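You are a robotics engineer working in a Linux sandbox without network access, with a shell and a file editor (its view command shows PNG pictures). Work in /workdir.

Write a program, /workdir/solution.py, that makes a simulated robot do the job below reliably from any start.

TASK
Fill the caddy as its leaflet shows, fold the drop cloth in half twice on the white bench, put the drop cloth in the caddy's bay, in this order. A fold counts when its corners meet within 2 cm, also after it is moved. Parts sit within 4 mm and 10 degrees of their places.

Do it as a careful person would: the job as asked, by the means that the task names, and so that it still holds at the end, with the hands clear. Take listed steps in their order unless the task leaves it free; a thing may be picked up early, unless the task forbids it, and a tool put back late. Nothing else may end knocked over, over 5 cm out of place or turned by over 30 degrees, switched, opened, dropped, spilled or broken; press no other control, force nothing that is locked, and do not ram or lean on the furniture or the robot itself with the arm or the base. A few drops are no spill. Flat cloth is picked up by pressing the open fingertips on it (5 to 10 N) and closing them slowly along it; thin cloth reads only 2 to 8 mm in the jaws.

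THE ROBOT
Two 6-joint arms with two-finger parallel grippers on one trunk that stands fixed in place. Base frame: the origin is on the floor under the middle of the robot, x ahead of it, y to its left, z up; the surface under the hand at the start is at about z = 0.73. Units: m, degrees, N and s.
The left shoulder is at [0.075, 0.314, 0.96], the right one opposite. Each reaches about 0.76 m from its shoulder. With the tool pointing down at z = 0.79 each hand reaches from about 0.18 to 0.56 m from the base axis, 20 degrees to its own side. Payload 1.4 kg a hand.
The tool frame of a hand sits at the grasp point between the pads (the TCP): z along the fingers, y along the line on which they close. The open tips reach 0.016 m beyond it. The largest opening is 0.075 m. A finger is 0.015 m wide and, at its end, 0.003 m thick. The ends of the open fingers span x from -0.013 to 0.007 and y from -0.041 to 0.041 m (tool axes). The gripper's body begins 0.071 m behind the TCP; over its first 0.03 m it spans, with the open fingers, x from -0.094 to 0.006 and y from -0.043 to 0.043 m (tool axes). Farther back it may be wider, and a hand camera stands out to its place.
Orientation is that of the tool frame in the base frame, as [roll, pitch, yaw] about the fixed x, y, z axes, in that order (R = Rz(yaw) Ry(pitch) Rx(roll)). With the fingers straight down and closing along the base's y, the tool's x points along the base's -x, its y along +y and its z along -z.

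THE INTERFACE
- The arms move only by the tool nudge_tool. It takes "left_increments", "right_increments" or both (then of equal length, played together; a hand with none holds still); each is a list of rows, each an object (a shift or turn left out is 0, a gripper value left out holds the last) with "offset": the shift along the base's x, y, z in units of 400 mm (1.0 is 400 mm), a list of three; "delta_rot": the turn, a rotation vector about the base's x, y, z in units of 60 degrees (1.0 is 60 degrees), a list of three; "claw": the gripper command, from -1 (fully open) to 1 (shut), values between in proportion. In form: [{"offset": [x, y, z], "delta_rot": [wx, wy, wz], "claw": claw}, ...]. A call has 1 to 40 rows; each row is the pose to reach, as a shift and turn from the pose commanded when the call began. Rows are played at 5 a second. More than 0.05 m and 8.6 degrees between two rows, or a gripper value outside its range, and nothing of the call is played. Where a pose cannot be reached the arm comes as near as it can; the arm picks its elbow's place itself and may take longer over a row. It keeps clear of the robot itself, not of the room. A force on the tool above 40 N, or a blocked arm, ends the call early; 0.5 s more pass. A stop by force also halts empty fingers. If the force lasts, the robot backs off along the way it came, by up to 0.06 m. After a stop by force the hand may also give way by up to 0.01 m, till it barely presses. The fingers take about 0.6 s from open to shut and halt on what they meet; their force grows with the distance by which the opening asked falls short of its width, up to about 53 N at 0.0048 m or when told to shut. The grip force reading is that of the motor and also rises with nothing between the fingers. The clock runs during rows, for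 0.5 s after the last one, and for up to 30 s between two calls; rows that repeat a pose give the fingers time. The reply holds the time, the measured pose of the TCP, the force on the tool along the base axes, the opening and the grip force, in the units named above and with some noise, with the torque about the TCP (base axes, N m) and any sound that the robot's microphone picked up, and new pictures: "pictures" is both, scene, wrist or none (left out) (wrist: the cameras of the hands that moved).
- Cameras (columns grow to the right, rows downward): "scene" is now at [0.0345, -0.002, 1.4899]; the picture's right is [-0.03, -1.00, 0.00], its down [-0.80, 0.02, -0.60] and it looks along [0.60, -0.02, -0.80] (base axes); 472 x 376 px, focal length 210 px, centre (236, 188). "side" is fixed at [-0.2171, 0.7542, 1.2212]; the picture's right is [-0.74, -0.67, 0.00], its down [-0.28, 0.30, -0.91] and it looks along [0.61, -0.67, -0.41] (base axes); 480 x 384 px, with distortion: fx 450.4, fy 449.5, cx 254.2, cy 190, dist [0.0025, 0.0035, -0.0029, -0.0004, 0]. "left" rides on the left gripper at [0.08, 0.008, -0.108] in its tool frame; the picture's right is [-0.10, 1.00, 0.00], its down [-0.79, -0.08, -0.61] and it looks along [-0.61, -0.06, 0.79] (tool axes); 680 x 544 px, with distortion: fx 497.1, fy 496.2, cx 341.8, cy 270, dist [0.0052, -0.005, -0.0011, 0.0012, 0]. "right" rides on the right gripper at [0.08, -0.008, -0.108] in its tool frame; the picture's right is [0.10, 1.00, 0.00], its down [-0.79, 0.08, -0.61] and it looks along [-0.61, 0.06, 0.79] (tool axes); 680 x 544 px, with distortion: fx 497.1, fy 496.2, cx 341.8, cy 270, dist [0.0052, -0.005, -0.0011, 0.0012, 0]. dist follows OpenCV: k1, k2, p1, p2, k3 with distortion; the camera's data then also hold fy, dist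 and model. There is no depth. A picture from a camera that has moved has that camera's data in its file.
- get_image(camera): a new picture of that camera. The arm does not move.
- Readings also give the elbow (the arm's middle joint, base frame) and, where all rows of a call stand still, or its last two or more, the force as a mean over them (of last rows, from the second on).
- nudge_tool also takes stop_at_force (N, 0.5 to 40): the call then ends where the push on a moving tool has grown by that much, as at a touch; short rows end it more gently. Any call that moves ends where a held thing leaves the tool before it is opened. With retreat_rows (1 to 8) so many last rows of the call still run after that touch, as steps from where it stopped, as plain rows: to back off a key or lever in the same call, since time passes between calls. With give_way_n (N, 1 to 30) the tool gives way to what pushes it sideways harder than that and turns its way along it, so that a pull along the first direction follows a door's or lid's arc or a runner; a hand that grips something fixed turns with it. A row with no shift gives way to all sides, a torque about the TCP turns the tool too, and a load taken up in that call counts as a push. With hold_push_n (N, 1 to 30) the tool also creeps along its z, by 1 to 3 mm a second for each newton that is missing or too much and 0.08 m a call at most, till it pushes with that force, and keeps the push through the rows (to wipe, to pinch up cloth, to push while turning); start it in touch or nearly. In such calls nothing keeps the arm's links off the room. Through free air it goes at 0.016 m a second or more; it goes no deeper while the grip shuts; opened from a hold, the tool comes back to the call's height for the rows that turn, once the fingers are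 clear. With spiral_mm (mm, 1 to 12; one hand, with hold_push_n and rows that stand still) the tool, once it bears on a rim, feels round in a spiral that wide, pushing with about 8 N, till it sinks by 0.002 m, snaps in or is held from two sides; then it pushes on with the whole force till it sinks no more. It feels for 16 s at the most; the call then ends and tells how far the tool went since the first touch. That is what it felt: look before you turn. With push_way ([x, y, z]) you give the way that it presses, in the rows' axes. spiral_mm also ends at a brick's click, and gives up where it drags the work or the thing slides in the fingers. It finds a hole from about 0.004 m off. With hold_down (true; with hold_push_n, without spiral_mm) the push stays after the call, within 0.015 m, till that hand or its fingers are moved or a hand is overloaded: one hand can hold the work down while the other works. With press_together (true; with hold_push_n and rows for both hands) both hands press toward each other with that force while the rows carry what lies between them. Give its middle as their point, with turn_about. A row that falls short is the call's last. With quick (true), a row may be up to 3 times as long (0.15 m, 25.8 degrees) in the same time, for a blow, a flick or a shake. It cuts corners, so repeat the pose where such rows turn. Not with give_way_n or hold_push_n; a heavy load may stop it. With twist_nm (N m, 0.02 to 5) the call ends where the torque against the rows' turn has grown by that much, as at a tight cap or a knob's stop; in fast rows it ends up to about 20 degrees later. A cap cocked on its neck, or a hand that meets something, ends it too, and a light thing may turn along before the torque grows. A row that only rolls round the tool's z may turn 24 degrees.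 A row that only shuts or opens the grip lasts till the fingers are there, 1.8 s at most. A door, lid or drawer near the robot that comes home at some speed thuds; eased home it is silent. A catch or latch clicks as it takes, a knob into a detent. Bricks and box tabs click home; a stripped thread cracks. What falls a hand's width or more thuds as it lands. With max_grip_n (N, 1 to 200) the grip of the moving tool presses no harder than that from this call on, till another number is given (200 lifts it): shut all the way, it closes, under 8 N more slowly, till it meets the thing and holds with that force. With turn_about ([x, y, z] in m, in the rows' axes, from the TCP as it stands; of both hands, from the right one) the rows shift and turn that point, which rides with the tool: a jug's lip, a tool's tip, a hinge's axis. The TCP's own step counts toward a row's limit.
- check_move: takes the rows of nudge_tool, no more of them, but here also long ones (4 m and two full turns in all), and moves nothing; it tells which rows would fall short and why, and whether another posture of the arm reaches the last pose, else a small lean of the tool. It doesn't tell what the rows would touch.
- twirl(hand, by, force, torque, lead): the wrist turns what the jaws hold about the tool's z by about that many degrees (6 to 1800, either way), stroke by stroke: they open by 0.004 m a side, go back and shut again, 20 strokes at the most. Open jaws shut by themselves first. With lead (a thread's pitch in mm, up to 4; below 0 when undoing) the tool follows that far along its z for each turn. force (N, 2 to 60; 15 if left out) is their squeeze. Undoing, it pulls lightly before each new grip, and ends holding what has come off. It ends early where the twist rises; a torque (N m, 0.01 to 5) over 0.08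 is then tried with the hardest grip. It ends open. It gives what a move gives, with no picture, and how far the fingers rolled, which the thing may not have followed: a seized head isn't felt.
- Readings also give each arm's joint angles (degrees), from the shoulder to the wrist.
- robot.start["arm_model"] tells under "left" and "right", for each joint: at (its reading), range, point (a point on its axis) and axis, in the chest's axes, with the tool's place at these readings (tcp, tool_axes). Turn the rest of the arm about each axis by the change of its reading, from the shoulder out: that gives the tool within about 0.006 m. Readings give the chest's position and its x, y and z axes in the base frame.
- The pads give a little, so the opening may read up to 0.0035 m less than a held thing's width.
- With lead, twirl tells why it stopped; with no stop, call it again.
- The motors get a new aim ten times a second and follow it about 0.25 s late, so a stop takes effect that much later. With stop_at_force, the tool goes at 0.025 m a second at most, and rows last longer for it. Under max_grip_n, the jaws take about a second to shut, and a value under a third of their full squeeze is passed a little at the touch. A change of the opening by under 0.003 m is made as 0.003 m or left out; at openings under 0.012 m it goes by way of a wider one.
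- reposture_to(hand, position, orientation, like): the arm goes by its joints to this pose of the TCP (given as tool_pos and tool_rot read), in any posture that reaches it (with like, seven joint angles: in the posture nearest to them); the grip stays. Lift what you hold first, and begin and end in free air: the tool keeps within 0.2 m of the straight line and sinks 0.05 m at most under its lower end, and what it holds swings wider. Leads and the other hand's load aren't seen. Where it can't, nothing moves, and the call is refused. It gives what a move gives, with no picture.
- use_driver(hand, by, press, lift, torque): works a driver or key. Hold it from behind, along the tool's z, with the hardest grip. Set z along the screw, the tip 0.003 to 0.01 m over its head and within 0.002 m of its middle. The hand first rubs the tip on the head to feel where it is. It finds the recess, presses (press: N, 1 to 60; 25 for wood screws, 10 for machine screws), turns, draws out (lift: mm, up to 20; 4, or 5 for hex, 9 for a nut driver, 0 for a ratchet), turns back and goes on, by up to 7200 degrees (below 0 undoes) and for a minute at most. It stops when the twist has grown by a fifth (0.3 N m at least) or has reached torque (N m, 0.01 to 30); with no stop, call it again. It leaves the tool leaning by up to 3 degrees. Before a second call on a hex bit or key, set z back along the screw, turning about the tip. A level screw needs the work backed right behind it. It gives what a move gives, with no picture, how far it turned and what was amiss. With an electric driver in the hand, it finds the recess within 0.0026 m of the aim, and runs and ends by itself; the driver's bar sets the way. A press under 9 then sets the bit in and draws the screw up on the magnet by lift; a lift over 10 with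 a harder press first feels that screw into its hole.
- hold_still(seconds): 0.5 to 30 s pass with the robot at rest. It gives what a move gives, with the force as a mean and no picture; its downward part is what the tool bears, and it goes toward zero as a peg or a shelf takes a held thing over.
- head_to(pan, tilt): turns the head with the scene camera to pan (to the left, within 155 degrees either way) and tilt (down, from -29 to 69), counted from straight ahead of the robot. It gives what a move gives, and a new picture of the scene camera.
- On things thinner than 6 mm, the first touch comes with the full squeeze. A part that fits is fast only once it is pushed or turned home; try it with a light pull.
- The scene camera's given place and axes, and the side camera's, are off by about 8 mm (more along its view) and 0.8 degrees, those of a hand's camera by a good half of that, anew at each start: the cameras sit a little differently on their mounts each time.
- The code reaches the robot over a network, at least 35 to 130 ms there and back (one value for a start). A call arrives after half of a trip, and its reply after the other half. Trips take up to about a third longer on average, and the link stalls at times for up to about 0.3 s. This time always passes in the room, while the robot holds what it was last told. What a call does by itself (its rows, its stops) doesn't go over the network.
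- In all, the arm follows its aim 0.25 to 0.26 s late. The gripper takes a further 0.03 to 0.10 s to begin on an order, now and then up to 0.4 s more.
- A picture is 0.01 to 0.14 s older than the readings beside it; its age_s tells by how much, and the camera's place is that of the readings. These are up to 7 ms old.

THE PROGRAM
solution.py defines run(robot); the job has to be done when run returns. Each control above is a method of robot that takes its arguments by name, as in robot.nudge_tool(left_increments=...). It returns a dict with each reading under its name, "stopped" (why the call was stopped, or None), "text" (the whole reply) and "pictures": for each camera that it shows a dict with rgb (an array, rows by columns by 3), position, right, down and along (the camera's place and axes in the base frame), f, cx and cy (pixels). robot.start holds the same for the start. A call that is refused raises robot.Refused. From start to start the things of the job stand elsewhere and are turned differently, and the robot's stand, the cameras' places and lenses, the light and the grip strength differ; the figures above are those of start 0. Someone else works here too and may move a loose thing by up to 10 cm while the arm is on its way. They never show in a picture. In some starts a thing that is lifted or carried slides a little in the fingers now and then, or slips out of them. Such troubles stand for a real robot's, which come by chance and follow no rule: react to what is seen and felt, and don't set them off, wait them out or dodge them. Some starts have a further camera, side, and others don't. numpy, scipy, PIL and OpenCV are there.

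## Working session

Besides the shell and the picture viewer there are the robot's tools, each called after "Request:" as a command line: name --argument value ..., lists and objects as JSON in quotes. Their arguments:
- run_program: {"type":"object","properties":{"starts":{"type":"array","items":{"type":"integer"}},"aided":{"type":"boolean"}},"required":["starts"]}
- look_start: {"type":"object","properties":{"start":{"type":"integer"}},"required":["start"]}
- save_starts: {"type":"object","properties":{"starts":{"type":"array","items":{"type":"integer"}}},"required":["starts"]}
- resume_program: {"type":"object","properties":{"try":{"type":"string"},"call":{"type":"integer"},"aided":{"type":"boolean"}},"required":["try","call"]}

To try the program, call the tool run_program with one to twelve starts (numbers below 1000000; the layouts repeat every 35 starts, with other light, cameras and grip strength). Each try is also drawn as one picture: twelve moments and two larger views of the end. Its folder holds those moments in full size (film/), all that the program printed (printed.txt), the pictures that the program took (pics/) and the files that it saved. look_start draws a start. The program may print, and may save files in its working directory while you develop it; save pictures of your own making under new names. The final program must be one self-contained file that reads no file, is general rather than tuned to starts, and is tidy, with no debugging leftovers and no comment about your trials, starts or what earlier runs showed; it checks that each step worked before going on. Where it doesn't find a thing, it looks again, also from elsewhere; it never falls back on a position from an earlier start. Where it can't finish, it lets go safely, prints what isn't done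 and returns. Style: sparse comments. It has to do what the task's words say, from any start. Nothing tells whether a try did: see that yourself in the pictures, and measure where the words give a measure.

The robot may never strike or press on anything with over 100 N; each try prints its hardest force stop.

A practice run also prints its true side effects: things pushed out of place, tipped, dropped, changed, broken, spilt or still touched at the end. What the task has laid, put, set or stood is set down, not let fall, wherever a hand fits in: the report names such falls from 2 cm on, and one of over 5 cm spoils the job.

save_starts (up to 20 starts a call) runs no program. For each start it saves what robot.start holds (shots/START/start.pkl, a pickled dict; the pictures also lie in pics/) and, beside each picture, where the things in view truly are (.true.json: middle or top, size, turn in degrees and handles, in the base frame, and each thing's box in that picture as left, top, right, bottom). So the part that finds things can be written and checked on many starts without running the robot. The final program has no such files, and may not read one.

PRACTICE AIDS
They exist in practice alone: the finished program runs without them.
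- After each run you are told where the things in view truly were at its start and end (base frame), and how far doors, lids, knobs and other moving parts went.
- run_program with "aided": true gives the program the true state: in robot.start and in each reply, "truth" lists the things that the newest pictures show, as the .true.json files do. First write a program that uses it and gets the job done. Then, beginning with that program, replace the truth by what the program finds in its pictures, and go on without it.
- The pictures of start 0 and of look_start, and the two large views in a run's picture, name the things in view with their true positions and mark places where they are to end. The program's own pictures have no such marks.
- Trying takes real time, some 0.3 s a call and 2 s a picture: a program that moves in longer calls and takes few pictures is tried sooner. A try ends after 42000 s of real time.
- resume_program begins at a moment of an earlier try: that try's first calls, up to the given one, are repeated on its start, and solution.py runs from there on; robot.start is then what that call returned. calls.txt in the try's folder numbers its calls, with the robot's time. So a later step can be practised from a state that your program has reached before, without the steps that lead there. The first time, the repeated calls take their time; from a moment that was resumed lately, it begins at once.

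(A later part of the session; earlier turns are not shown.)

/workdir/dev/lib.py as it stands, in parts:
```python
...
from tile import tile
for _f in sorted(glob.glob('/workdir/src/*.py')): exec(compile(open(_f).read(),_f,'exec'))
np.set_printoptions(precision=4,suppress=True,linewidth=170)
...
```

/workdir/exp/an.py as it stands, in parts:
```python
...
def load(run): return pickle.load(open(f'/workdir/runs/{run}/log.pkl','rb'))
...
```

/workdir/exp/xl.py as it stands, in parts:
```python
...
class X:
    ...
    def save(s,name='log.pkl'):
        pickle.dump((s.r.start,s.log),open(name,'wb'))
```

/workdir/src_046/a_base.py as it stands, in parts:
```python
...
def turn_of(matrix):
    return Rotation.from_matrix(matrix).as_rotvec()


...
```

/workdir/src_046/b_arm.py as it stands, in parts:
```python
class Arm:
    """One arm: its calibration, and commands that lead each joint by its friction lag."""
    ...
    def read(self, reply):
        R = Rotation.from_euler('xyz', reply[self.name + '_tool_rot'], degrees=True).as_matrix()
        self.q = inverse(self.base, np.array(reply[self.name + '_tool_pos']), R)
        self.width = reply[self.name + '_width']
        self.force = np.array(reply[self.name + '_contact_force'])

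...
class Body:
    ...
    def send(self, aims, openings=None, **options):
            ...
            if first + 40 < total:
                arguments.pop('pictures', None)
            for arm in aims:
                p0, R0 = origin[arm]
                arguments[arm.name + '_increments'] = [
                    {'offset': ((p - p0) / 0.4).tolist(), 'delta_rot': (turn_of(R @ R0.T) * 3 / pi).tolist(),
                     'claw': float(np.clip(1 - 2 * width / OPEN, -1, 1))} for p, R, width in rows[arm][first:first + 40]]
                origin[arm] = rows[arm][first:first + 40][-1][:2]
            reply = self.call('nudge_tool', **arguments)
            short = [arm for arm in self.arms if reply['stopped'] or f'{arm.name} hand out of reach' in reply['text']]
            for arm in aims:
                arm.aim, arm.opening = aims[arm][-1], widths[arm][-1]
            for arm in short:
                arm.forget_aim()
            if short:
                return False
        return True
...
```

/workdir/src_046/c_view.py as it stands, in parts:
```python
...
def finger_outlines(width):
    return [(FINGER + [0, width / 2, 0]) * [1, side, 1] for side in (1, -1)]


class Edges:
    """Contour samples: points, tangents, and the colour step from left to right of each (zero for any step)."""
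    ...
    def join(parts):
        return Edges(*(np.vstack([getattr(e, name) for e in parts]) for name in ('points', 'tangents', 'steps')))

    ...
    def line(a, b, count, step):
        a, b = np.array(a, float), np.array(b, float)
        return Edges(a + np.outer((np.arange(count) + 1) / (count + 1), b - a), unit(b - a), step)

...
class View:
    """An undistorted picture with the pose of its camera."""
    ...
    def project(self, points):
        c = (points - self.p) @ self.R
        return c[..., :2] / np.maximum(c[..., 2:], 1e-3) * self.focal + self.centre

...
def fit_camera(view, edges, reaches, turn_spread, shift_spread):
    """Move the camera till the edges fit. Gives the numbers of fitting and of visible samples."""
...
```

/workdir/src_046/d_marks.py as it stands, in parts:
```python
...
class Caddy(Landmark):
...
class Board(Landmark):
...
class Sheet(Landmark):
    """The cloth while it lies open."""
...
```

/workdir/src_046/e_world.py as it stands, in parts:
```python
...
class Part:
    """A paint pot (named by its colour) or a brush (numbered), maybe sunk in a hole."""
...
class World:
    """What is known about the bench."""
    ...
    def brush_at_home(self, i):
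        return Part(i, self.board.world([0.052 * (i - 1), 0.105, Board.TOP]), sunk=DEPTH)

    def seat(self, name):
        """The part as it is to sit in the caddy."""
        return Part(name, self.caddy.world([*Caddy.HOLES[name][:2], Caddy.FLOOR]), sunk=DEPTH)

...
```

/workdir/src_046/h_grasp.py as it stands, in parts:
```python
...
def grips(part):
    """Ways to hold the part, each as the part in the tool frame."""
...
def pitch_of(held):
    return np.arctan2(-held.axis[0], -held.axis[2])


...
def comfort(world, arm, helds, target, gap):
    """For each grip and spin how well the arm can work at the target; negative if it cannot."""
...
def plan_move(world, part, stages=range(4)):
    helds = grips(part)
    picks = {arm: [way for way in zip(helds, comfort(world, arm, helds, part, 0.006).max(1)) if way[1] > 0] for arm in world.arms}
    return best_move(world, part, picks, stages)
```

```bash
cd /workdir && cat > /tmp/lib46.py <<'E'
import runpy, json, sys, pickle, glob, os, numpy as np, cv2
from PIL import Image, ImageDraw
src=''.join(open(f).read() for f in sorted(glob.glob('/workdir/src/*.py')))
def log(*a): print(*a)
def note(*a): pass
def report(*a): pass
exec(src)
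def pic(run,n,cam):
    d=json.load(open(f'/workdir/runs/{run}/pics/{n:03d}_{cam}.json')); d['rgb']=np.array(Image.open(f'/workdir/runs/{run}/pics/{n:03d}_{cam}.png').convert('RGB')); return d
start=pickle.load(open('/workdir/shots/0/start.pkl','rb'))
E
cat > /tmp/t51.py <<'E'
exec(open('/tmp/lib46.py').read())
arm=Arm('left',start)
ps=[pic('046_start51',n,'left') for n in (3,5,6,8,9,11,12,14)]
view=View(ps[0]); view.image=np.sort([View(p).image for p in ps],0)[-2]
parts=[]
for side,outline in zip((1,-1),finger_outlines(arm.width)):
    parts+=[Edges.line(a,b,c,[50*side]*3) for a,b,c in zip(outline,outline[1:],(14,8,3,4,8,12))]
E_=Edges.join(parts)
im=Image.fromarray(view.image.astype(np.uint8)); d=ImageDraw.Draw(im)
for col,reaches in (('red',None),('green',(30,20,12,8,5,3,2,2)),('blue',(45,45,30,30,20,12,8,5,3,2,2))):
    view.p,view.R=arm.eye
    if reaches: print(fit_camera(view,E_,reaches,0.007,0.005), (view.p-arm.eye[0])*1000, np.degrees(turn_of(view.R@arm.eye[1].T)))
    for u,v in view.project(E_.points): d.ellipse([u-1,v-1,u+1,v+1],fill=col)
im.resize((1360,880)).save('/tmp/s.png')
E
python /tmp/t51.py; sed -n 76,135p src/c_view.py
cat > /tmp/t31.py <<'E'
exec(open('/tmp/lib46.py').read())
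arms=Arm('left',start),Arm('right',start)
w=World(Caddy([0.517,-0.329,radians(-83)]),Board([0.391,0.313,radians(-84)]),Sheet([0.455,0,0]),arms)
print(w.seat('red').middle, w.brush_at_home(0).middle)
part=w.parts['yellow']=Part('yellow',[0.227,0.229,0.73])
helds=grips(part)
for done in ((),('red',),('red','green','blue','white','black')):
    w.done=set(done); w.parts.update({n:w.seat(n) for n in done})
    for lee in (0,0.004):
        w.leeway=lee
        c=comfort(w,arms[0],helds,part,0.006).max(1)
        print(done,lee,'picks',[(round(np.degrees(pitch_of(h))),round(x,3)) for h,x in zip(helds,c) if x>0][::2])
        m=plan_move(w,part); print(m and (m.worth,m.arm.name,np.degrees(pitch_of(m.held)),m.target.foot))
E
python /tmp/t31.py; ls runs/046_start31/pics | tr '\n' ' ' | sed 's/\.png//g; s/[0-9]*_[a-z]*\.json //g' | cut -c1-2500
```

```text
(np.int64(45), np.int64(84)) [5.71656814 2.00504929 4.1027043 ] [ 0.34778866  0.32349046 -0.46970603]
(np.int64(87), np.int64(87)) [12.35324436  6.41383611 -4.90977746] [ 0.41125094  0.06207841 -0.15572916]

    def without(self, parts):
        """The same view with these parts masked."""
        view = copy(self)
        view.hidden = self.hidden.copy()
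        for part in parts:
            ring = (part.radius + 0.001) * level(np.arange(16) * pi / 8) @ frame_along(part.axis, unit(part.axis + NORTH + 0.3)).T
            points = np.vstack([ring + part.along(s) for s in (part.sunk, part.length)])
            if ((points - self.p) @ self.R[:, 2]).min() > 0.02:
                cv2.fillConvexPoly(view.hidden, cv2.convexHull(self.project(points).round().astype(np.int32)), 1)
        return view

    def project(self, points):
        c = (points - self.p) @ self.R
        return c[..., :2] / np.maximum(c[..., 2:], 1e-3) * self.focal + self.centre

    def ray(self, uv):
        xy = (np.asarray(uv) - self.centre) / self.focal
        return np.concatenate([xy, np.ones_like(xy[..., :1])], -1) @ self.R.T

    def on_plane(self, uv, z):
        ray = self.ray(uv)
        return self.p + ray * (z - self.p[2]) / np.minimum(ray[..., 2:], -1e-3)

    def sample(self, uv, image=None):
        """Picture values at pixel positions, and whether these can be seen."""
        at = np.clip(uv, -9, 9999).astype(np.float32).reshape(-1, uv.shape[-2], 2)
        values = cv2.remap(self.image if image is None else image, at, None, cv2.INTER_LINEAR)
        seen = cv2.remap(self.hidden, at, None, cv2.INTER_NEAREST, borderValue=1) == 0
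        return values.reshape(uv.shape[:-1] + values.shape[2:]), seen.reshape(uv.shape[:-1])

    def normals(self, edges):
        uv = self.project(edges.points)
        along = unit(self.project(edges.points + 1e-4 * edges.tangents) - uv)
        return uv, along[:, ::-1] * [-1, 1]

    def match(self, edges, reach):
        """The strongest fitting colour step near each sample: pixel, normal, found, visible."""
        uv, normal = self.normals(edges)
        s = np.arange(-reach - 1.5, reach + 1.6, 0.5)
        colours, seen = self.sample(uv[:, None] + normal[:, None] * s[:, None])
        change = (colours[:, 4:] - colours[:, :-4]) * (seen[:, 4:] & seen[:, :-4])[..., None]
        size = norm(edges.steps, axis=1)[:, None]
        slope = np.where(size > 0, np.einsum('nsc,nc->ns', change, unit(edges.steps)), norm(change, axis=2))
        s, size = s[2:-2], np.where(size > 0, size, 50)
        peaks = (slope[:, 1:-1] >= slope[:, :-2]) & (slope[:, 1:-1] > slope[:, 2:])
        merit = np.minimum(slope, 0.3 * size) * (1 - 0.5 * (s / s[-1]) ** 2) + 0.05 * slope
        k = 1 + (merit[:, 1:-1] * peaks).argmax(1)
        i = np.arange(len(k))
        a, b, c = slope[i, k - 1], slope[i, k], slope[i, k + 1]
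        offset = s[k] + 0.25 * np.clip((a - c) / np.minimum(a - 2 * b + c, -1e-6), -2, 2)
        visible = seen[:, seen.shape[1] // 2]
        found = visible & peaks[i, k - 1] & (b > np.maximum(0.1 * size[:, 0], 2.5)) & seen[i, k] & seen[i, k + 4]
        return uv + normal * offset[:, None], normal, found, visible

    def misfit(self, points, pixels, normal):
        """Distances from matched edges in pixels, and their gradients by the points."""
        c = (points - self.p) @ self.R
        scaled = normal * self.focal / c[:, 2:]
        gradient = np.c_[scaled, -(scaled * c[:, :2]).sum(1) / c[:, 2]] @ self.R.T
[ 0.40165736 -0.26759906  0.758     ] [0.48998932 0.37569063 0.791     ]
() 0 picks [(-60, np.float64(0.021)), (-55, np.float64(0.029)), (-50, np.float64(0.032)), (-45, np.float64(0.033)), (-40, np.float64(0.034)), (-35, np.float64(0.035)), (-30, np.float64(0.035)), (-25, np.float64(0.035)), (-20, np.float64(0.036)), (-15, np.float64(0.036)), (-10, np.float64(0.035)), (-5, np.float64(0.031)), (0, np.float64(0.023)), (35, np.float64(0.021))]
(np.float64(0.023880889412752362), 'right', np.float64(50.00000000000001), array([ 0.40799457, -0.31921146,  0.736     ]))
() 0.004 picks [(-60, np.float64(0.02)), (-55, np.float64(0.029)), (-50, np.float64(0.032)), (-45, np.float64(0.034)), (-40, np.float64(0.034)), (-35, np.float64(0.035)), (-30, np.float64(0.035)), (-25, np.float64(0.035)), (-20, np.float64(0.036)), (-15, np.float64(0.035)), (-10, np.float64(0.034)), (-5, np.float64(0.026)), (0, np.float64(0.023)), (30, np.float64(0.021))]
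(np.float64(0.02589356272273298), 'right', np.float64(50.00000000000001), array([ 0.40799457, -0.31921146,  0.736     ]))
('red',) 0 picks [(-60, np.float64(0.021)), (-55, np.float64(0.029)), (-50, np.float64(0.032)), (-45, np.float64(0.033)), (-40, np.float64(0.034)), (-35, np.float64(0.035)), (-30, np.float64(0.035)), (-25, np.float64(0.035)), (-20, np.float64(0.036)), (-15, np.float64(0.036)), (-10, np.float64(0.035)), (-5, np.float64(0.031)), (0, np.float64(0.023)), (35, np.float64(0.021))]
(np.float64(0.02350442154665274), 'right', np.float64(50.00000000000001), array([ 0.40799457, -0.31921146,  0.736     ]))
('red',) 0.004 picks [(-60, np.float64(0.02)), (-55, np.float64(0.029)), (-50, np.float64(0.032)), (-45, np.float64(0.034)), (-40, np.float64(0.034)), (-35, np.float64(0.035)), (-30, np.float64(0.035)), (-25, np.float64(0.035)), (-20, np.float64(0.036)), (-15, np.float64(0.035)), (-10, np.float64(0.034)), (-5, np.float64(0.026)), (0, np.float64(0.023)), (30, np.float64(0.021))]
(np.float64(0.02551709485663336), 'right', np.float64(50.00000000000001), array([ 0.40799457, -0.31921146,  0.736     ]))
('red', 'green', 'blue', 'white', 'black') 0 picks [(-60, np.float64(0.021)), (-55, np.float64(0.029)), (-50, np.float64(0.032)), (-45, np.float64(0.033)), (-40, np.float64(0.034)), (-35, np.float64(0.035)), (-30, np.float64(0.035)), (-25, np.float64(0.035)), (-20, np.float64(0.036)), (-15, np.float64(0.036)), (-10, np.float64(0.035)), (-5, np.float64(0.031)), (0, np.float64(0.023)), (35, np.float64(0.021))]
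(np.float64(0.02274213548372274), 'right', np.float64(45.00000000000001), array([ 0.40799457, -0.31921146,  0.736     ]))
('red', 'green', 'blue', 'white', 'black') 0.004 picks [(-60, np.float64(0.02)), (-55, np.float64(0.029)), (-50, np.float64(0.032)), (-45, np.float64(0.034)), (-40, np.float64(0.034)), (-35, np.float64(0.035)), (-30, np.float64(0.035)), (-25, np.float64(0.035)), (-20, np.float64(0.036)), (-15, np.float64(0.035)), (-10, np.float64(0.034)), (-5, np.float64(0.026)), (0, np.float64(0.023)), (30, np.float64(0.021))]
(np.float64(0.024719774642943844), 'right', np.float64(45.00000000000001), array([ 0.40799457, -0.31921146,  0.736     ]))
000_left 000_right 000_scene 000_side 002_scene 003_left 003_right 005_left 005_right 006_left 006_right 008_left 008_right 009_left 009_right 011_left 011_right 012_left 012_right 014_left 014_right 017_right 018_right 022_left 024_left 025_left 027_left 028_left 030_left 031_left 033_left 034_left 036_left 037_left 039_left 040_right 042_right 043_right 044_right 046_right 047_right 048_right 050_right 051_right 052_left 057_left 058_left 060_left 065_left 068_right 073_right 074_right 076_right 077_right 078_right 084_right 085_left 086_left 087_left 089_left 090_left 091_left 092_left 094_left 095_left 096_left 097_right 099_right 100_right 101_right 102_right 103_right 104_right 106_right 107_right 108_left 111_left 113_left 114_left 119_left 122_right 125_right 126_right 127_right 129_right 130_right 131_right 136_right 137_left 141_left 142_left 143_left 149_left 151_right 155_right 156_right 157_right 158_right 159_right 160_right 161_right 162_right 163_right 164_right 170_right 171_left 174_left 175_left 177_left 182_left 184_right 188_right 189_right 190_right 191_right 192_right 193_right 194_right 195_right 201_right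 202_right 205_right 206_right 207_right 208_right 209_right 215_right 216_left 217_left 218_left 219_left 220_left 221_left 223_left 224_left 225_left 226_left 227_right 228_right 229_right 230_right 231_right 232_right 234_right 235_right 236_right 237_left 238_left 239_left 240_left 241_left 242_left 243_left 245_left 246_left 247_left 248_right 249_right 250_right 251_right 252_right 253_right 254_right 256_right 257_right 258_left 259_left 260_left 261_left 262_left 263_left 264_left 265_left 266_left 268_left 269_right 270_right 271_right 272_right 273_right 274_right 275_right 276_right 277_right 
```

View /tmp/s.png

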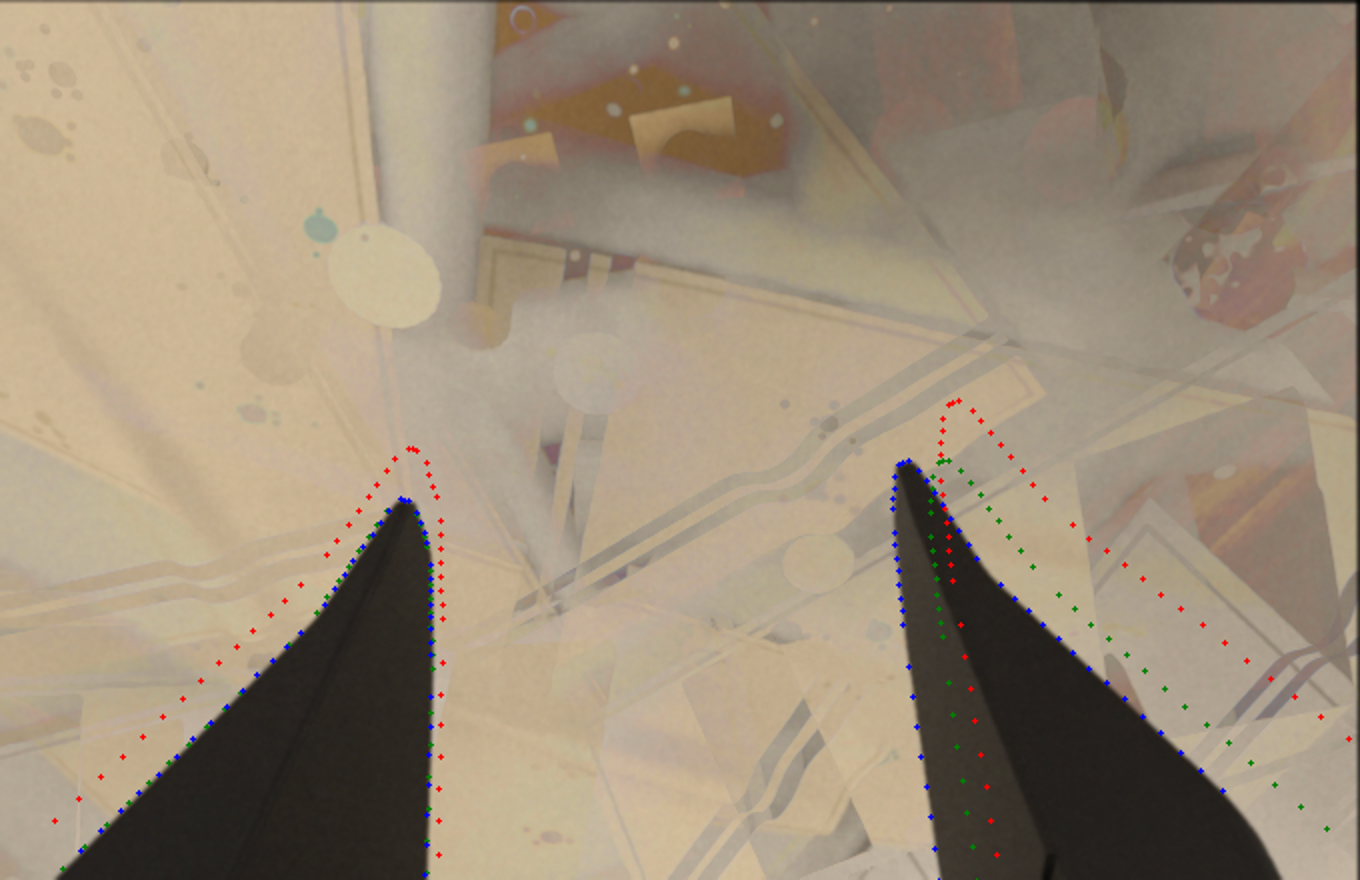

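```bash
cd /workdir && cat > /tmp/sh.py <<'E'
import sys,glob,os
from PIL import Image,ImageDraw
run,a,b,step=sys.argv[1],int(sys.argv[2]),int(sys.argv[3]),int(sys.argv[4]) if len(sys.argv)>4 else 1
cams=os.environ.get('C','left,right').split(','); W=int(os.environ.get('W',230)); N=int(os.environ.get('N',8)); H=W*4//5
fs=[f for f in sorted(glob.glob(f'/workdir/runs/{run}/pics/*.png'),key=lambda f:int(os.path.basename(f).split('_')[0])) if a<=int(os.path.basename(f).split('_')[0])<=b and os.path.basename(f).split('_')[1][:-4] in cams][::step]
im=Image.new('RGB',(W*N,H*((len(fs)+N-1)//N))); d=ImageDraw.Draw(im)
for i,f in enumerate(fs):
    im.paste(Image.open(f).resize((W,H)),(i%N*W,i//N*H)); d.text((i%N*W+3,i//N*H+3),os.path.basename(f)[:-4],fill='red')
im.save(os.environ.get('O','/tmp/s2.png')); print(len(fs))
E
ls runs/046_start33/pics/*.png | wc -l; ls runs/046_start33/pics/*.png | tail -1; W=190 N=10 python /tmp/sh.py 046_start33 215 330 1
```

```text
499
runs/046_start33/pics/766_right.png
74
```

View /tmp/s2.png

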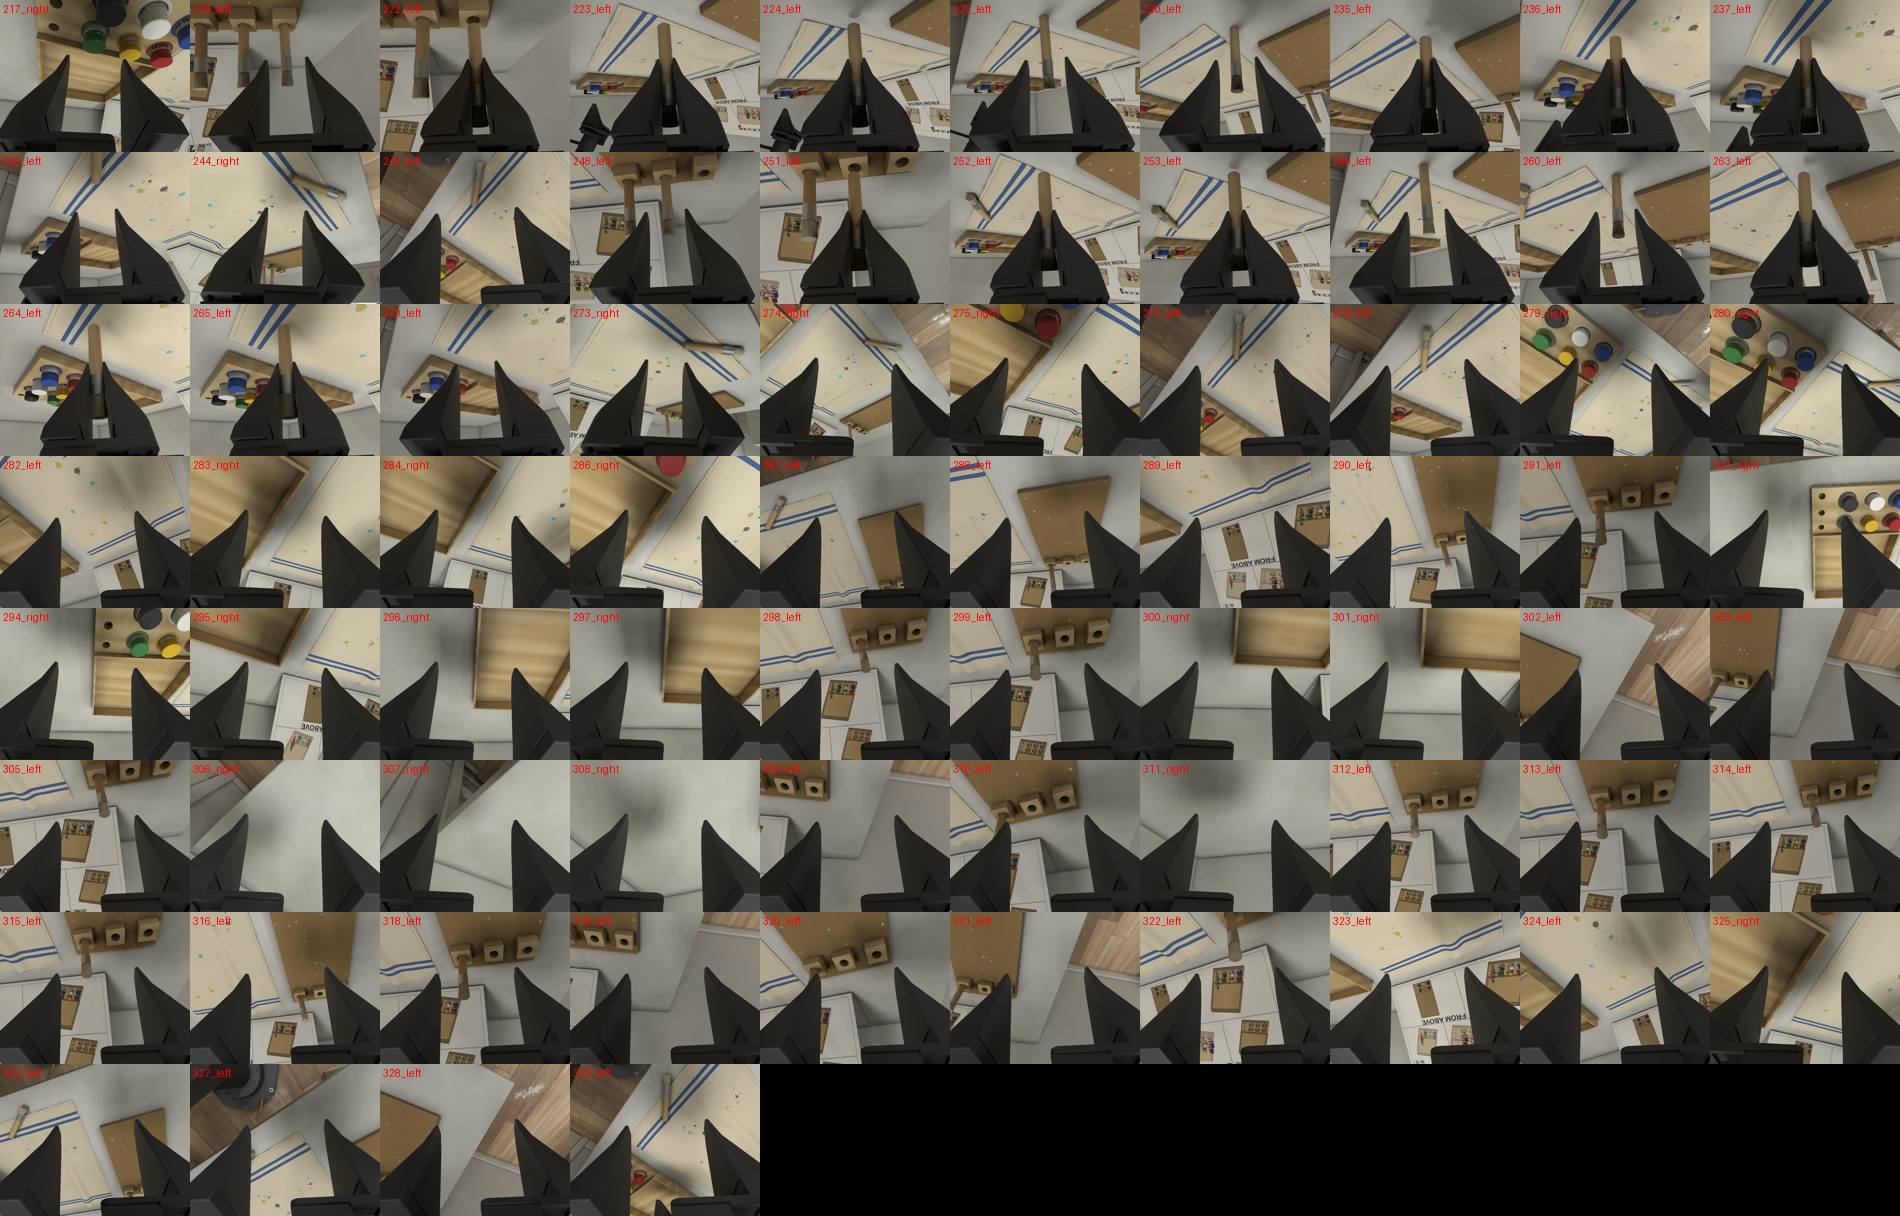

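```bash
cd /workdir && W=235 N=8 python /tmp/sh.py 046_start31 3 68 1; O=/tmp/s3.png W=460 N=4 python /tmp/sh.py 046_start33 243 274 1; sed -n 215,262p runs/046_start33/calls.txt | tr '\n' ';' | sed 's/ nudge_tool//g'; cat src/g_parts.py
```

```text
45
14
215 558.8 s;216 560.6 s;217 562.2 s;218 563.6 s;219 564.6 s;220 566.1 s;221 568.3 s;222 573.4 s;223 575.7 s;224 577.2 s;225 578.8 s;226 581.6 s;227 583.4 s;228 585.0 s;229 586.4 s;230 587.4 s;231 588.9 s;232 591.1 s;233 598.5 s;234 603.7 s;235 607.0 s;236 610.3 s;237 615.6 s;238 620.1 s;239 623.0 s;240 628.5 s;241 631.1 s;242 634.6 s;243 637.5 s;244 640.2 s;245 645.8 s;246 647.6 s;247 652.5 s;248 655.2 s;249 659.0 s;250 662.1 s;251 665.0 s;252 669.0 s;253 671.8 s;254 675.9 s;255 679.3 s;256 682.0 s;257 685.0 s;258 687.5 s;259 690.6 s;260 693.2 s;261 697.5 s;262 700.5 s;

# ---------------------------------------------------- seeing pots and brushes

SURE = 0.16


def ramp(x, low, high):
    return np.clip((x - low) / (high - low), 0, 1)


def blur(image, sigma):
    if sigma < 3:
        return cv2.GaussianBlur(image, (0, 0), sigma)
    size = (int(2.45 * sigma) | 1,) * 2
    return cv2.blur(cv2.blur(image, size), size)


class Profile:
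    """A turned shape, in millimetres and degrees.

    Rings are (height, radius, slope of the face below, slope of the face above); stops are (height, radius, tint).
    """

    def __init__(self, rings, stops):
        rows = [(s, r, a, below, above, 0) for s, r, below, above in rings
                for a in (range(-60, 61, 20) if below == above else range(10, 360, 20))]
        rows += [(s, r, 0, 0, 0, side) for s, r, _ in stops for side in (1, -1)]
        patches = [(s, r, a, 0, tint) for s, r, tint in stops for a in (-40, 0, 40)]
        for (s, r, _, _), face, (_, _, tint) in ((rings[0], -90, stops[0]), (rings[-1], 90, stops[-1])):
            patches += [(s, 0.8 * r, a, face, tint) for a in range(0, 360, 30)]
        self.tints = np.array([patch[4] for patch in patches])
        self.patches = np.transpose([patch[:4] for patch in patches] * np.array([0.001, 0.001, pi / 180, pi / 180]))
        self.rows = np.transpose(rows * np.array([0.001, 0.001, pi / 180, pi / 180, pi / 180, 1]))

    @staticmethod
    def surface(feet, axes, eye, s, r, angles, slopes, sides=0):
        """Points at angles from the side that faces the eye, their radial directions, and how squarely they are seen."""
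        feet, axes = feet[:, None], axes[:, None]
        height = ((eye - feet) * axes).sum(-1)
        across = eye - feet - height[..., None] * axes
        distance = norm(across, axis=-1)
        angles = angles + sides * np.arccos(np.minimum(r / np.maximum(distance, 1e-6), 1))
        radial = cos(angles)[..., None] * unit(across) + sin(angles)[..., None] * np.cross(axes, unit(across))
        facing = np.max([cos(slope) * (distance * cos(angles) - r) + sin(slope) * (height - s) for slope in slopes], 0)
        facing = np.where(sides != 0, distance - r, facing) / np.hypot(distance, height - s)
        return feet + s[:, None] * axes + r[:, None] * radial, radial, facing

    def contour(self, feet, axes, eye):
        """Contour points and tangents for many placings, and which of them face the eye."""
        s, r, angles, below, above, sides = self.rows
        points, radial, facing = self.surface(feet, axes, eye, s, r, angles, (below, above), sides)
        return points, np.where(sides[:, None] != 0, axes[:, None], np.cross(axes[:, None], radial)), facing > 0.1

    def skin(self, feet, axes, eye):
        """Points on the side and on both ends, and which of them face the eye."""
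        s, r, angles, slopes = self.patches
        points, _, facing = self.surface(feet, axes, eye, s, r, angles, [slopes])
        return points, facing > 0.25


POT = Profile([(0, 13.5, -90, -45), (1.5, 15, -45, 0), (12, 15, 0, 0), (28, 15, 0, 0), (31.1, 15, 0, 0), (33, 14.7, 0, 0),
               (42.8, 14.7, 0, 45), (44, 13.9, 45, 90)],
              [(4, 15, 'paint'), (9, 15, 'paint'), (13.5, 15, 'label'), (15, 15, 'label'), (20, 15, 'label'), (25, 15, 'label'),
               (29.7, 15, 'paint'), (36, 14.7, 'paint'), (40, 14.7, 'paint')])
BRUSH = Profile([(0, 5, -90, -45), (1.45, 6.45, -45, 0), (62.1, 6.8, 0, 0), (80.35, 6.8, 0, 0), (98, 7.3, 0, 90)],
                [(s, 6.45, 'wood') for s in range(4, 62, 6)] + [(s, 6.8, 'label') for s in (66, 71, 76)] + [(86, 6.6, 'tuft'), (93, 7.05, 'tuft')])


def tint_maps(r, g, b):
    """From logarithmic colours, how much each pixel looks like each material."""
    redness, warmth, light = r - g, (r + g) / 2 - b, (r + g + b) / 3
    colour = np.abs(redness) + np.abs(warmth)
    neutral = ramp(colour, 0.3, 0.15)
    return {'red': ramp(redness - 0.4 * warmth, 0.2, 0.45),
            'green': ramp(0.6 * np.minimum(warmth, 0) - redness, 0.12, 0.3),
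            'blue': ramp(warmth - 0.25 * ramp(light, -0.8, -1.6), -0.35, -0.6),
            'yellow': ramp(warmth - 1.5 * np.abs(redness), 0.35, 0.65),
            'black': np.maximum(neutral * ramp(light, -0.05, -0.35), ramp(light, -1.5, -2) * ramp(colour, 0.6, 0.4)),
            'white': neutral * ramp(light, -1.0, -0.6),
            'label': ramp(colour, 0.6, 0.3) * ramp(light, -1.3, -0.9),
            'wood': ramp(warmth, 0.15, 0.3) * ramp(warmth, 0.8, 0.6) * ramp(redness, 0, 0.08),
            'tuft': ramp(warmth, 0.08, 0.2) * ramp(warmth, 0.6, 0.45),
            'light': ramp(light, -2.5, 0.5)}


class Tints:
    """A picture as maps of how much each pixel looks like each paint, and of edge directions."""

    def __init__(self, view, world):
        self.view, self.lenience = view, 0
        uv = grid(340, 12)[:, :2] + view.centre
        colours, seen = view.sample(uv)
        ratios = (colours / world.albedo(view.on_plane(uv, BENCH)))[seen]
        known = np.isfinite(ratios[:, 0])
        white = np.median(ratios[known] if known.sum() > 30 else colours[seen], 0).astype(np.float32)
        self.scale = 0.001 * view.focal[0] / norm(view.on_plane([view.centre[0], 150], BENCH + 0.03) - view.p)
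        self.scale = max(self.scale, 1.2)
        smooth = blur(np.log(view.image / white + 0.04), 0.5 * self.scale)
        self.maps = {tint: (255 * share).astype(np.uint8) for tint, share in tint_maps(*cv2.split(smooth)).items()}
        gx, gy = (self.scale * cv2.Sobel(smooth, -1, *order, scale=1 / 8) for order in ((1, 0), (0, 1)))
        tensor = blur(np.stack([gx * gx - gy * gy, 2 * gx * gy, gx * gx + gy * gy], -1).mean(2), 0.5 * self.scale)
        crest = cv2.dilate(tensor[..., 2], cv2.getStructuringElement(cv2.MORPH_ELLIPSE, (int(3 * self.scale) | 1,) * 2))
        self.ridges = tensor * ((view.hidden == 0) / (np.sqrt(tensor[..., 2] * crest) + 0.018 ** 2))[..., None]

    def without(self, parts):
        picture = copy(self)
        picture.view = self.view.without(parts)
        return picture

    def share(self, tint, uv, chosen, unseen=0.5):
        """The mean of a map over the chosen points that are in view; unseen if there are none."""
        values, visible = self.view.sample(uv, self.maps[tint])
        visible &= chosen
        return ((values * visible).sum(1) / 255 + unseen) / (visible.sum(1) + 1)

    def promise(self, name, middles):
        """A quick guess of where a part may be, and where that can be seen."""
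        a, b, strength = np.moveaxis(blur(self.ridges, 10 * self.scale), -1, 0)
        tint = blur(self.maps[name if name in PAINTS else 'wood'].astype(np.float32), 6 * self.scale)
        return self.view.sample(self.view.project(middles), tint * (strength - 0.7 * np.hypot(a, b)))

    def score(self, name, feet, axes, sunk):
        """How well each placing of a part fits edges and tints, and the share of it that is in view."""
        view, profile = self.view, POT if name in PAINTS else BRUSH
        points, tangents, facing = profile.contour(feet, axes, view.p)
        uv = view.project(points)
        x, y = np.moveaxis(unit(view.project(points + 1e-4 * tangents) - uv), -1, 0)
        ridges, seen = view.sample(uv, self.ridges)
        facing &= profile.rows[0] >= sunk
        seen &= facing
        edges = (((y * y - x * x) * ridges[..., 0] - 2 * x * y * ridges[..., 1]) * seen).sum(1) / (seen.sum(1) + 3)
        points, shown = profile.skin(feet, axes, view.p)
        uv, shown = view.project(points), shown & (profile.patches[0] >= sunk)
        bands = {tint: profile.tints == tint for tint in profile.tints}
        main, *others = (self.share(name if tint == 'paint' else tint, uv[:, band], shown[:, band]) for tint, band in bands.items())
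        if name in ('black', 'white'):
            side = shown & (profile.patches[3] == 0)
            paint = self.share('light', uv, side & bands['paint'], self.share('light', uv, shown & ~side))
            label = self.share('light', uv, side & bands['label'], 0.8)
            main = main * (ramp(label - paint, -0.05, 0.12) if name == 'black' else ramp(label - paint, 0.25, 0.08))
            self.debug = label - paint  #D
        return edges * np.maximum(main, self.lenience) * (0.7 + 0.3 * np.mean(others, 0)), seen.sum(1) / facing.sum(1)


def joint_score(pictures, name, feet, axes, sunk=0):
    total, weight = np.zeros(len(feet)), np.full(len(feet), 0.15)
    for picture in pictures:
        inside = np.flatnonzero((np.abs(picture.view.project(feet) - [340, 210]) < [390, 260]).all(1))
        for first in range(0, len(inside), 400):
            some = inside[first:first + 400]
            scores, shares = picture.score(name, feet[some], axes[some], sunk)
            total[some] += scores * shares ** 2
            weight[some] += shares ** 2
    return total / weight


def fit_part(part, views, reaches, spread, frame=np.eye(3)):
    """Move the part till its contour fits the pictures. The spread of turn and shift is along the frame's axes."""
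    state, profile = np.zeros(6), POT if part.is_pot else BRUSH
    for reach in reaches:
        residuals, jacobians, visible = [], [], 0
        for view in views:
            points, tangents, facing = (a[0] for a in profile.contour(part.foot[None], part.axis[None], view.p))
            pixel = norm(part.middle - view.p) / view.focal[0]
            facing = facing & (profile.rows[0] >= part.sunk)
            pixels, normal, found, seen = view.match(Edges(points, tangents, 0), max(np.round(reach / pixel), 1.5))
            found, visible = found & facing, visible + (seen & facing).sum()
            residual, gradient = view.misfit(points[found], pixels[found], normal[found])
            residuals.append(residual * pixel)
            jacobians.append(twist_jacobian(points[found] @ frame, gradient @ frame, part.middle @ frame) * pixel)
        residual, jacobian, step = np.concatenate(residuals), np.vstack(jacobians), np.zeros(6)
        for _ in range(3):
            step += robust_step(residual + jacobian @ step, jacobian, reach / 4, state + step, np.array(spread))
        state += step
        R = turn(frame @ step[:3])
        part = part.moved(part.middle - R @ part.middle + frame @ step[3:], R)
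    part.quality = np.exp(-((residual + jacobian @ step) / 0.0005) ** 2).sum() / (visible + 5)
    return part


def find_part(name, pictures, world, centre, reach):
    """The places round centre where the part seems to stand or lie, best first."""
    model = Part(name, centre)
    spots = at_height(centre, 0) + grid(reach, 0.003)
    spots = spots.reshape(round(len(spots) ** 0.5), -1, 3)
    spots[..., 2] = world.floor(spots)
    ground, spots = np.isfinite(spots[..., 2]), np.nan_to_num(spots, nan=BENCH)
    directions = level(radians(np.arange(0, 180 if model.is_pot else 360, 12 if model.is_pot else 6)))
    found, many = [], 900 if name in ('red', 'yellow', 'green', 'blue') else 3000
    for axes, rise, count in ((UP[None], model.length / 2, many), (directions, model.radius, 8 * many // len(directions))) if ground.any() else ():
        values, seen = np.swapaxes([picture.promise(name, spots + rise * UP) for picture in pictures], 0, 1)
        values = (values * seen).sum(0) / (seen.sum(0) + 0.3)
        middles = spots[ground][np.argsort(-values[ground])[:count]] + rise * UP
        scores = np.array([joint_score(pictures, name, middles - axis * model.length / 2, np.tile(axis, (len(middles), 1)))
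                           for axis in axes])
        best, axes = scores.max(0), axes[scores.argmax(0)]
        for _ in range(5):
            i = best.argmax()
            if best[i] > 0.1:
                found.append(settle(Part(name, middles[i] - axes[i] * model.length / 2, axes[i]), pictures))
            best[norm(middles - middles[i], axis=1) < 0.015] = 0
    return sorted(found, key=lambda part: -part.score)


def find_near(part, pictures):
    """The part within two centimetres of where it should be, at any height; a brush may lean."""
    frame = frame_along(unit(part.middle - pictures[0].view.p), pictures[0].view.R[:, 0])
    shifts, fits = np.vstack([grid(0.02, 0.002) + depth * UP for depth in np.arange(-3, 4) * 0.007]) @ frame.T, []
    for R in about(frame[:, 2], [0] if part.is_pot else [0, -0.1, 0.1]):
        guess = part.moved(part.middle - R @ part.middle, R)
        scores = joint_score(pictures, part.name, guess.foot + shifts, np.tile(guess.axis, (len(shifts), 1)), part.sunk)
        fits += [settle(guess.moved(shifts[i], np.eye(3)), pictures) for i in np.argsort(-scores * (1 - 8 * norm(shifts, axis=1)))[:2]]
        best = max(fits, key=lambda fit: fit.score)
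        if best.score > 2 * SURE:
            break
    return best


def rated(part, pictures):
    part.score = joint_score(pictures, part.name, part.foot[None], part.axis[None], part.sunk)[0] * np.sqrt(part.quality)
    return part


def settle(part, pictures):
    """Refine a rough placing, either way round."""
    views = [picture.view for picture in pictures]
    spread = [0.025, 0.025, 0.2, 0.004, 0.004, 0.002]
    fits = [rated(fit_part(guess, views, (0.003, 0.002, 0.0012, 0.0008, 0.0006), spread), pictures)
            for guess in [part, part.reversed()][:1 if part.sunk else 2]]
    fits.sort(key=lambda fit: -fit.score * (0.6 if fit.axis[2] < -0.8 else 1))
    fits[0].rival = fits[-1].score  #D
    return fits[0]


def find_held(held, picture, trust):
    """The part in the tool frame, after whatever it has slid or turned in the fingers; trust favours that it has not."""
    view, picture.lenience = picture.view, 0.6 if held.is_pot else 1
    p, R = view.tool()

    def refined(guess):
        fit = fit_part(guess, [view], (0.0012, 0.0008, 0.0006, 0.0005), [0.02, 0.06, 0.02, 0.002, 0.001, 0.002], R)
        return rated(fit, [picture])

    guess = held.moved(p, R)
    across = unit(np.cross(R[:, 1], guess.middle - view.p))
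    shifts = grid(0.012, 0.001)[:, :2]
    shifts = shifts[np.abs(wrap(shifts[:, 1] * 500 * pi)) < 1] @ [across, np.cross(across, R[:, 1])]
    axes = np.repeat(about(R[:, 1], radians(np.arange(-27, 28, 3))) @ guess.axis, len(shifts), 0)
    feet = guess.middle + np.resize(shifts, axes.shape) - axes * held.length / 2
    scores = joint_score([picture], held.name, feet, axes, held.sunk)
    nearness = 1 / (1 + (norm(np.resize(shifts, axes.shape), axis=1) / 0.006) ** 2 + (1 - axes @ guess.axis) / 0.02)
    same = refined(guess)
    moved = max((refined(Part(held.name, feet[i], axes[i], held.sunk)) for i in {*np.argsort(-scores)[:3], np.argmax(scores * nearness)}),
                key=lambda fit: fit.score / (1 + (norm(fit.middle - guess.middle) / 0.018) ** 2))
    turned = refined(moved.reversed())
    log('   held scores', [round(float(f.score), 2) for f in (same, moved, turned)])  #D
    best = max((trust * same.score, 0, same), (moved.score, 1, moved), (0.8 * turned.score * (not held.sunk), 2, turned))[2]
    return best.seen_from(p, R), best.score


def fit_caddy(caddy, view, hole, reach):
    """The camera moved till the caddy fits the picture, and by how many samples that is better than chance."""
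    across = frame_along(unit(hole - view.p), view.R[:, 0])
    holes, shifts = caddy.holes().moved(*caddy.frame), grid(reach, 0.002) @ across.T
    outline, rims = Edges.join([holes, caddy.edges(view)]), Edges.join([holes, caddy.rims(caddy.local(view.p)).moved(*caddy.frame)])
    best = -np.inf, view
    for depth, swing in ((0, 0), (0, 1), (0, -1), (1, 0), (-1, 0), (0, 1), (0, -1), (0, 0)):
        camera, R = copy(best[1]), about(UP, 0.03 * swing)
        camera.p, camera.R = hole + R @ (camera.p - hole + 0.005 * depth * across[:, 2]), R @ camera.R
        camera.p = camera.p - shifts[camera.support(outline, shifts, 5).argmax()]
        for reaches in ((12, 8, 5), (5, 3, 2)):
            fitting, visible = fit_camera(camera, rims, reaches, 0.008, 0.005)
        if fitting - 0.5 * visible > best[0] + 4:
            best = fitting - 0.5 * visible, camera
    fit_caddy.all = best[0]  #D
    return best


def find_seat(part, view, world):
    """Where the picture shows the part's seat, or None. Corrects the caddy's place."""
    caddy, name = world.caddy, part.name
    masked = view.without([part, *(world.parts[other] for other in world.done)])
    for reach in (0.006, 0.024, 0):
        guess = caddy if reach else sweep(caddy, [masked], 0.12, 0.004, radians(np.arange(-30, 31, 3)), 8)[0][1]
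        seat = Part(name, guess.world([*Caddy.HOLES[name][:2], Caddy.FLOOR]), sunk=DEPTH)
        excess, camera = fit_caddy(guess, masked, seat.along(DEPTH), reach or 0.01)
        if excess > 10:
            R = view.R @ camera.R.T
            seat = seat.moved(view.p - R @ camera.p, R)
            caddy.place = guess.place + [0, 0, turn_of(R)[2]]
            caddy.place[:2] += (seat.foot - world.seat(name).foot)[:2]
            world.parts.update({other: world.seat(other) for other in world.done})
            return seat
    return None
```

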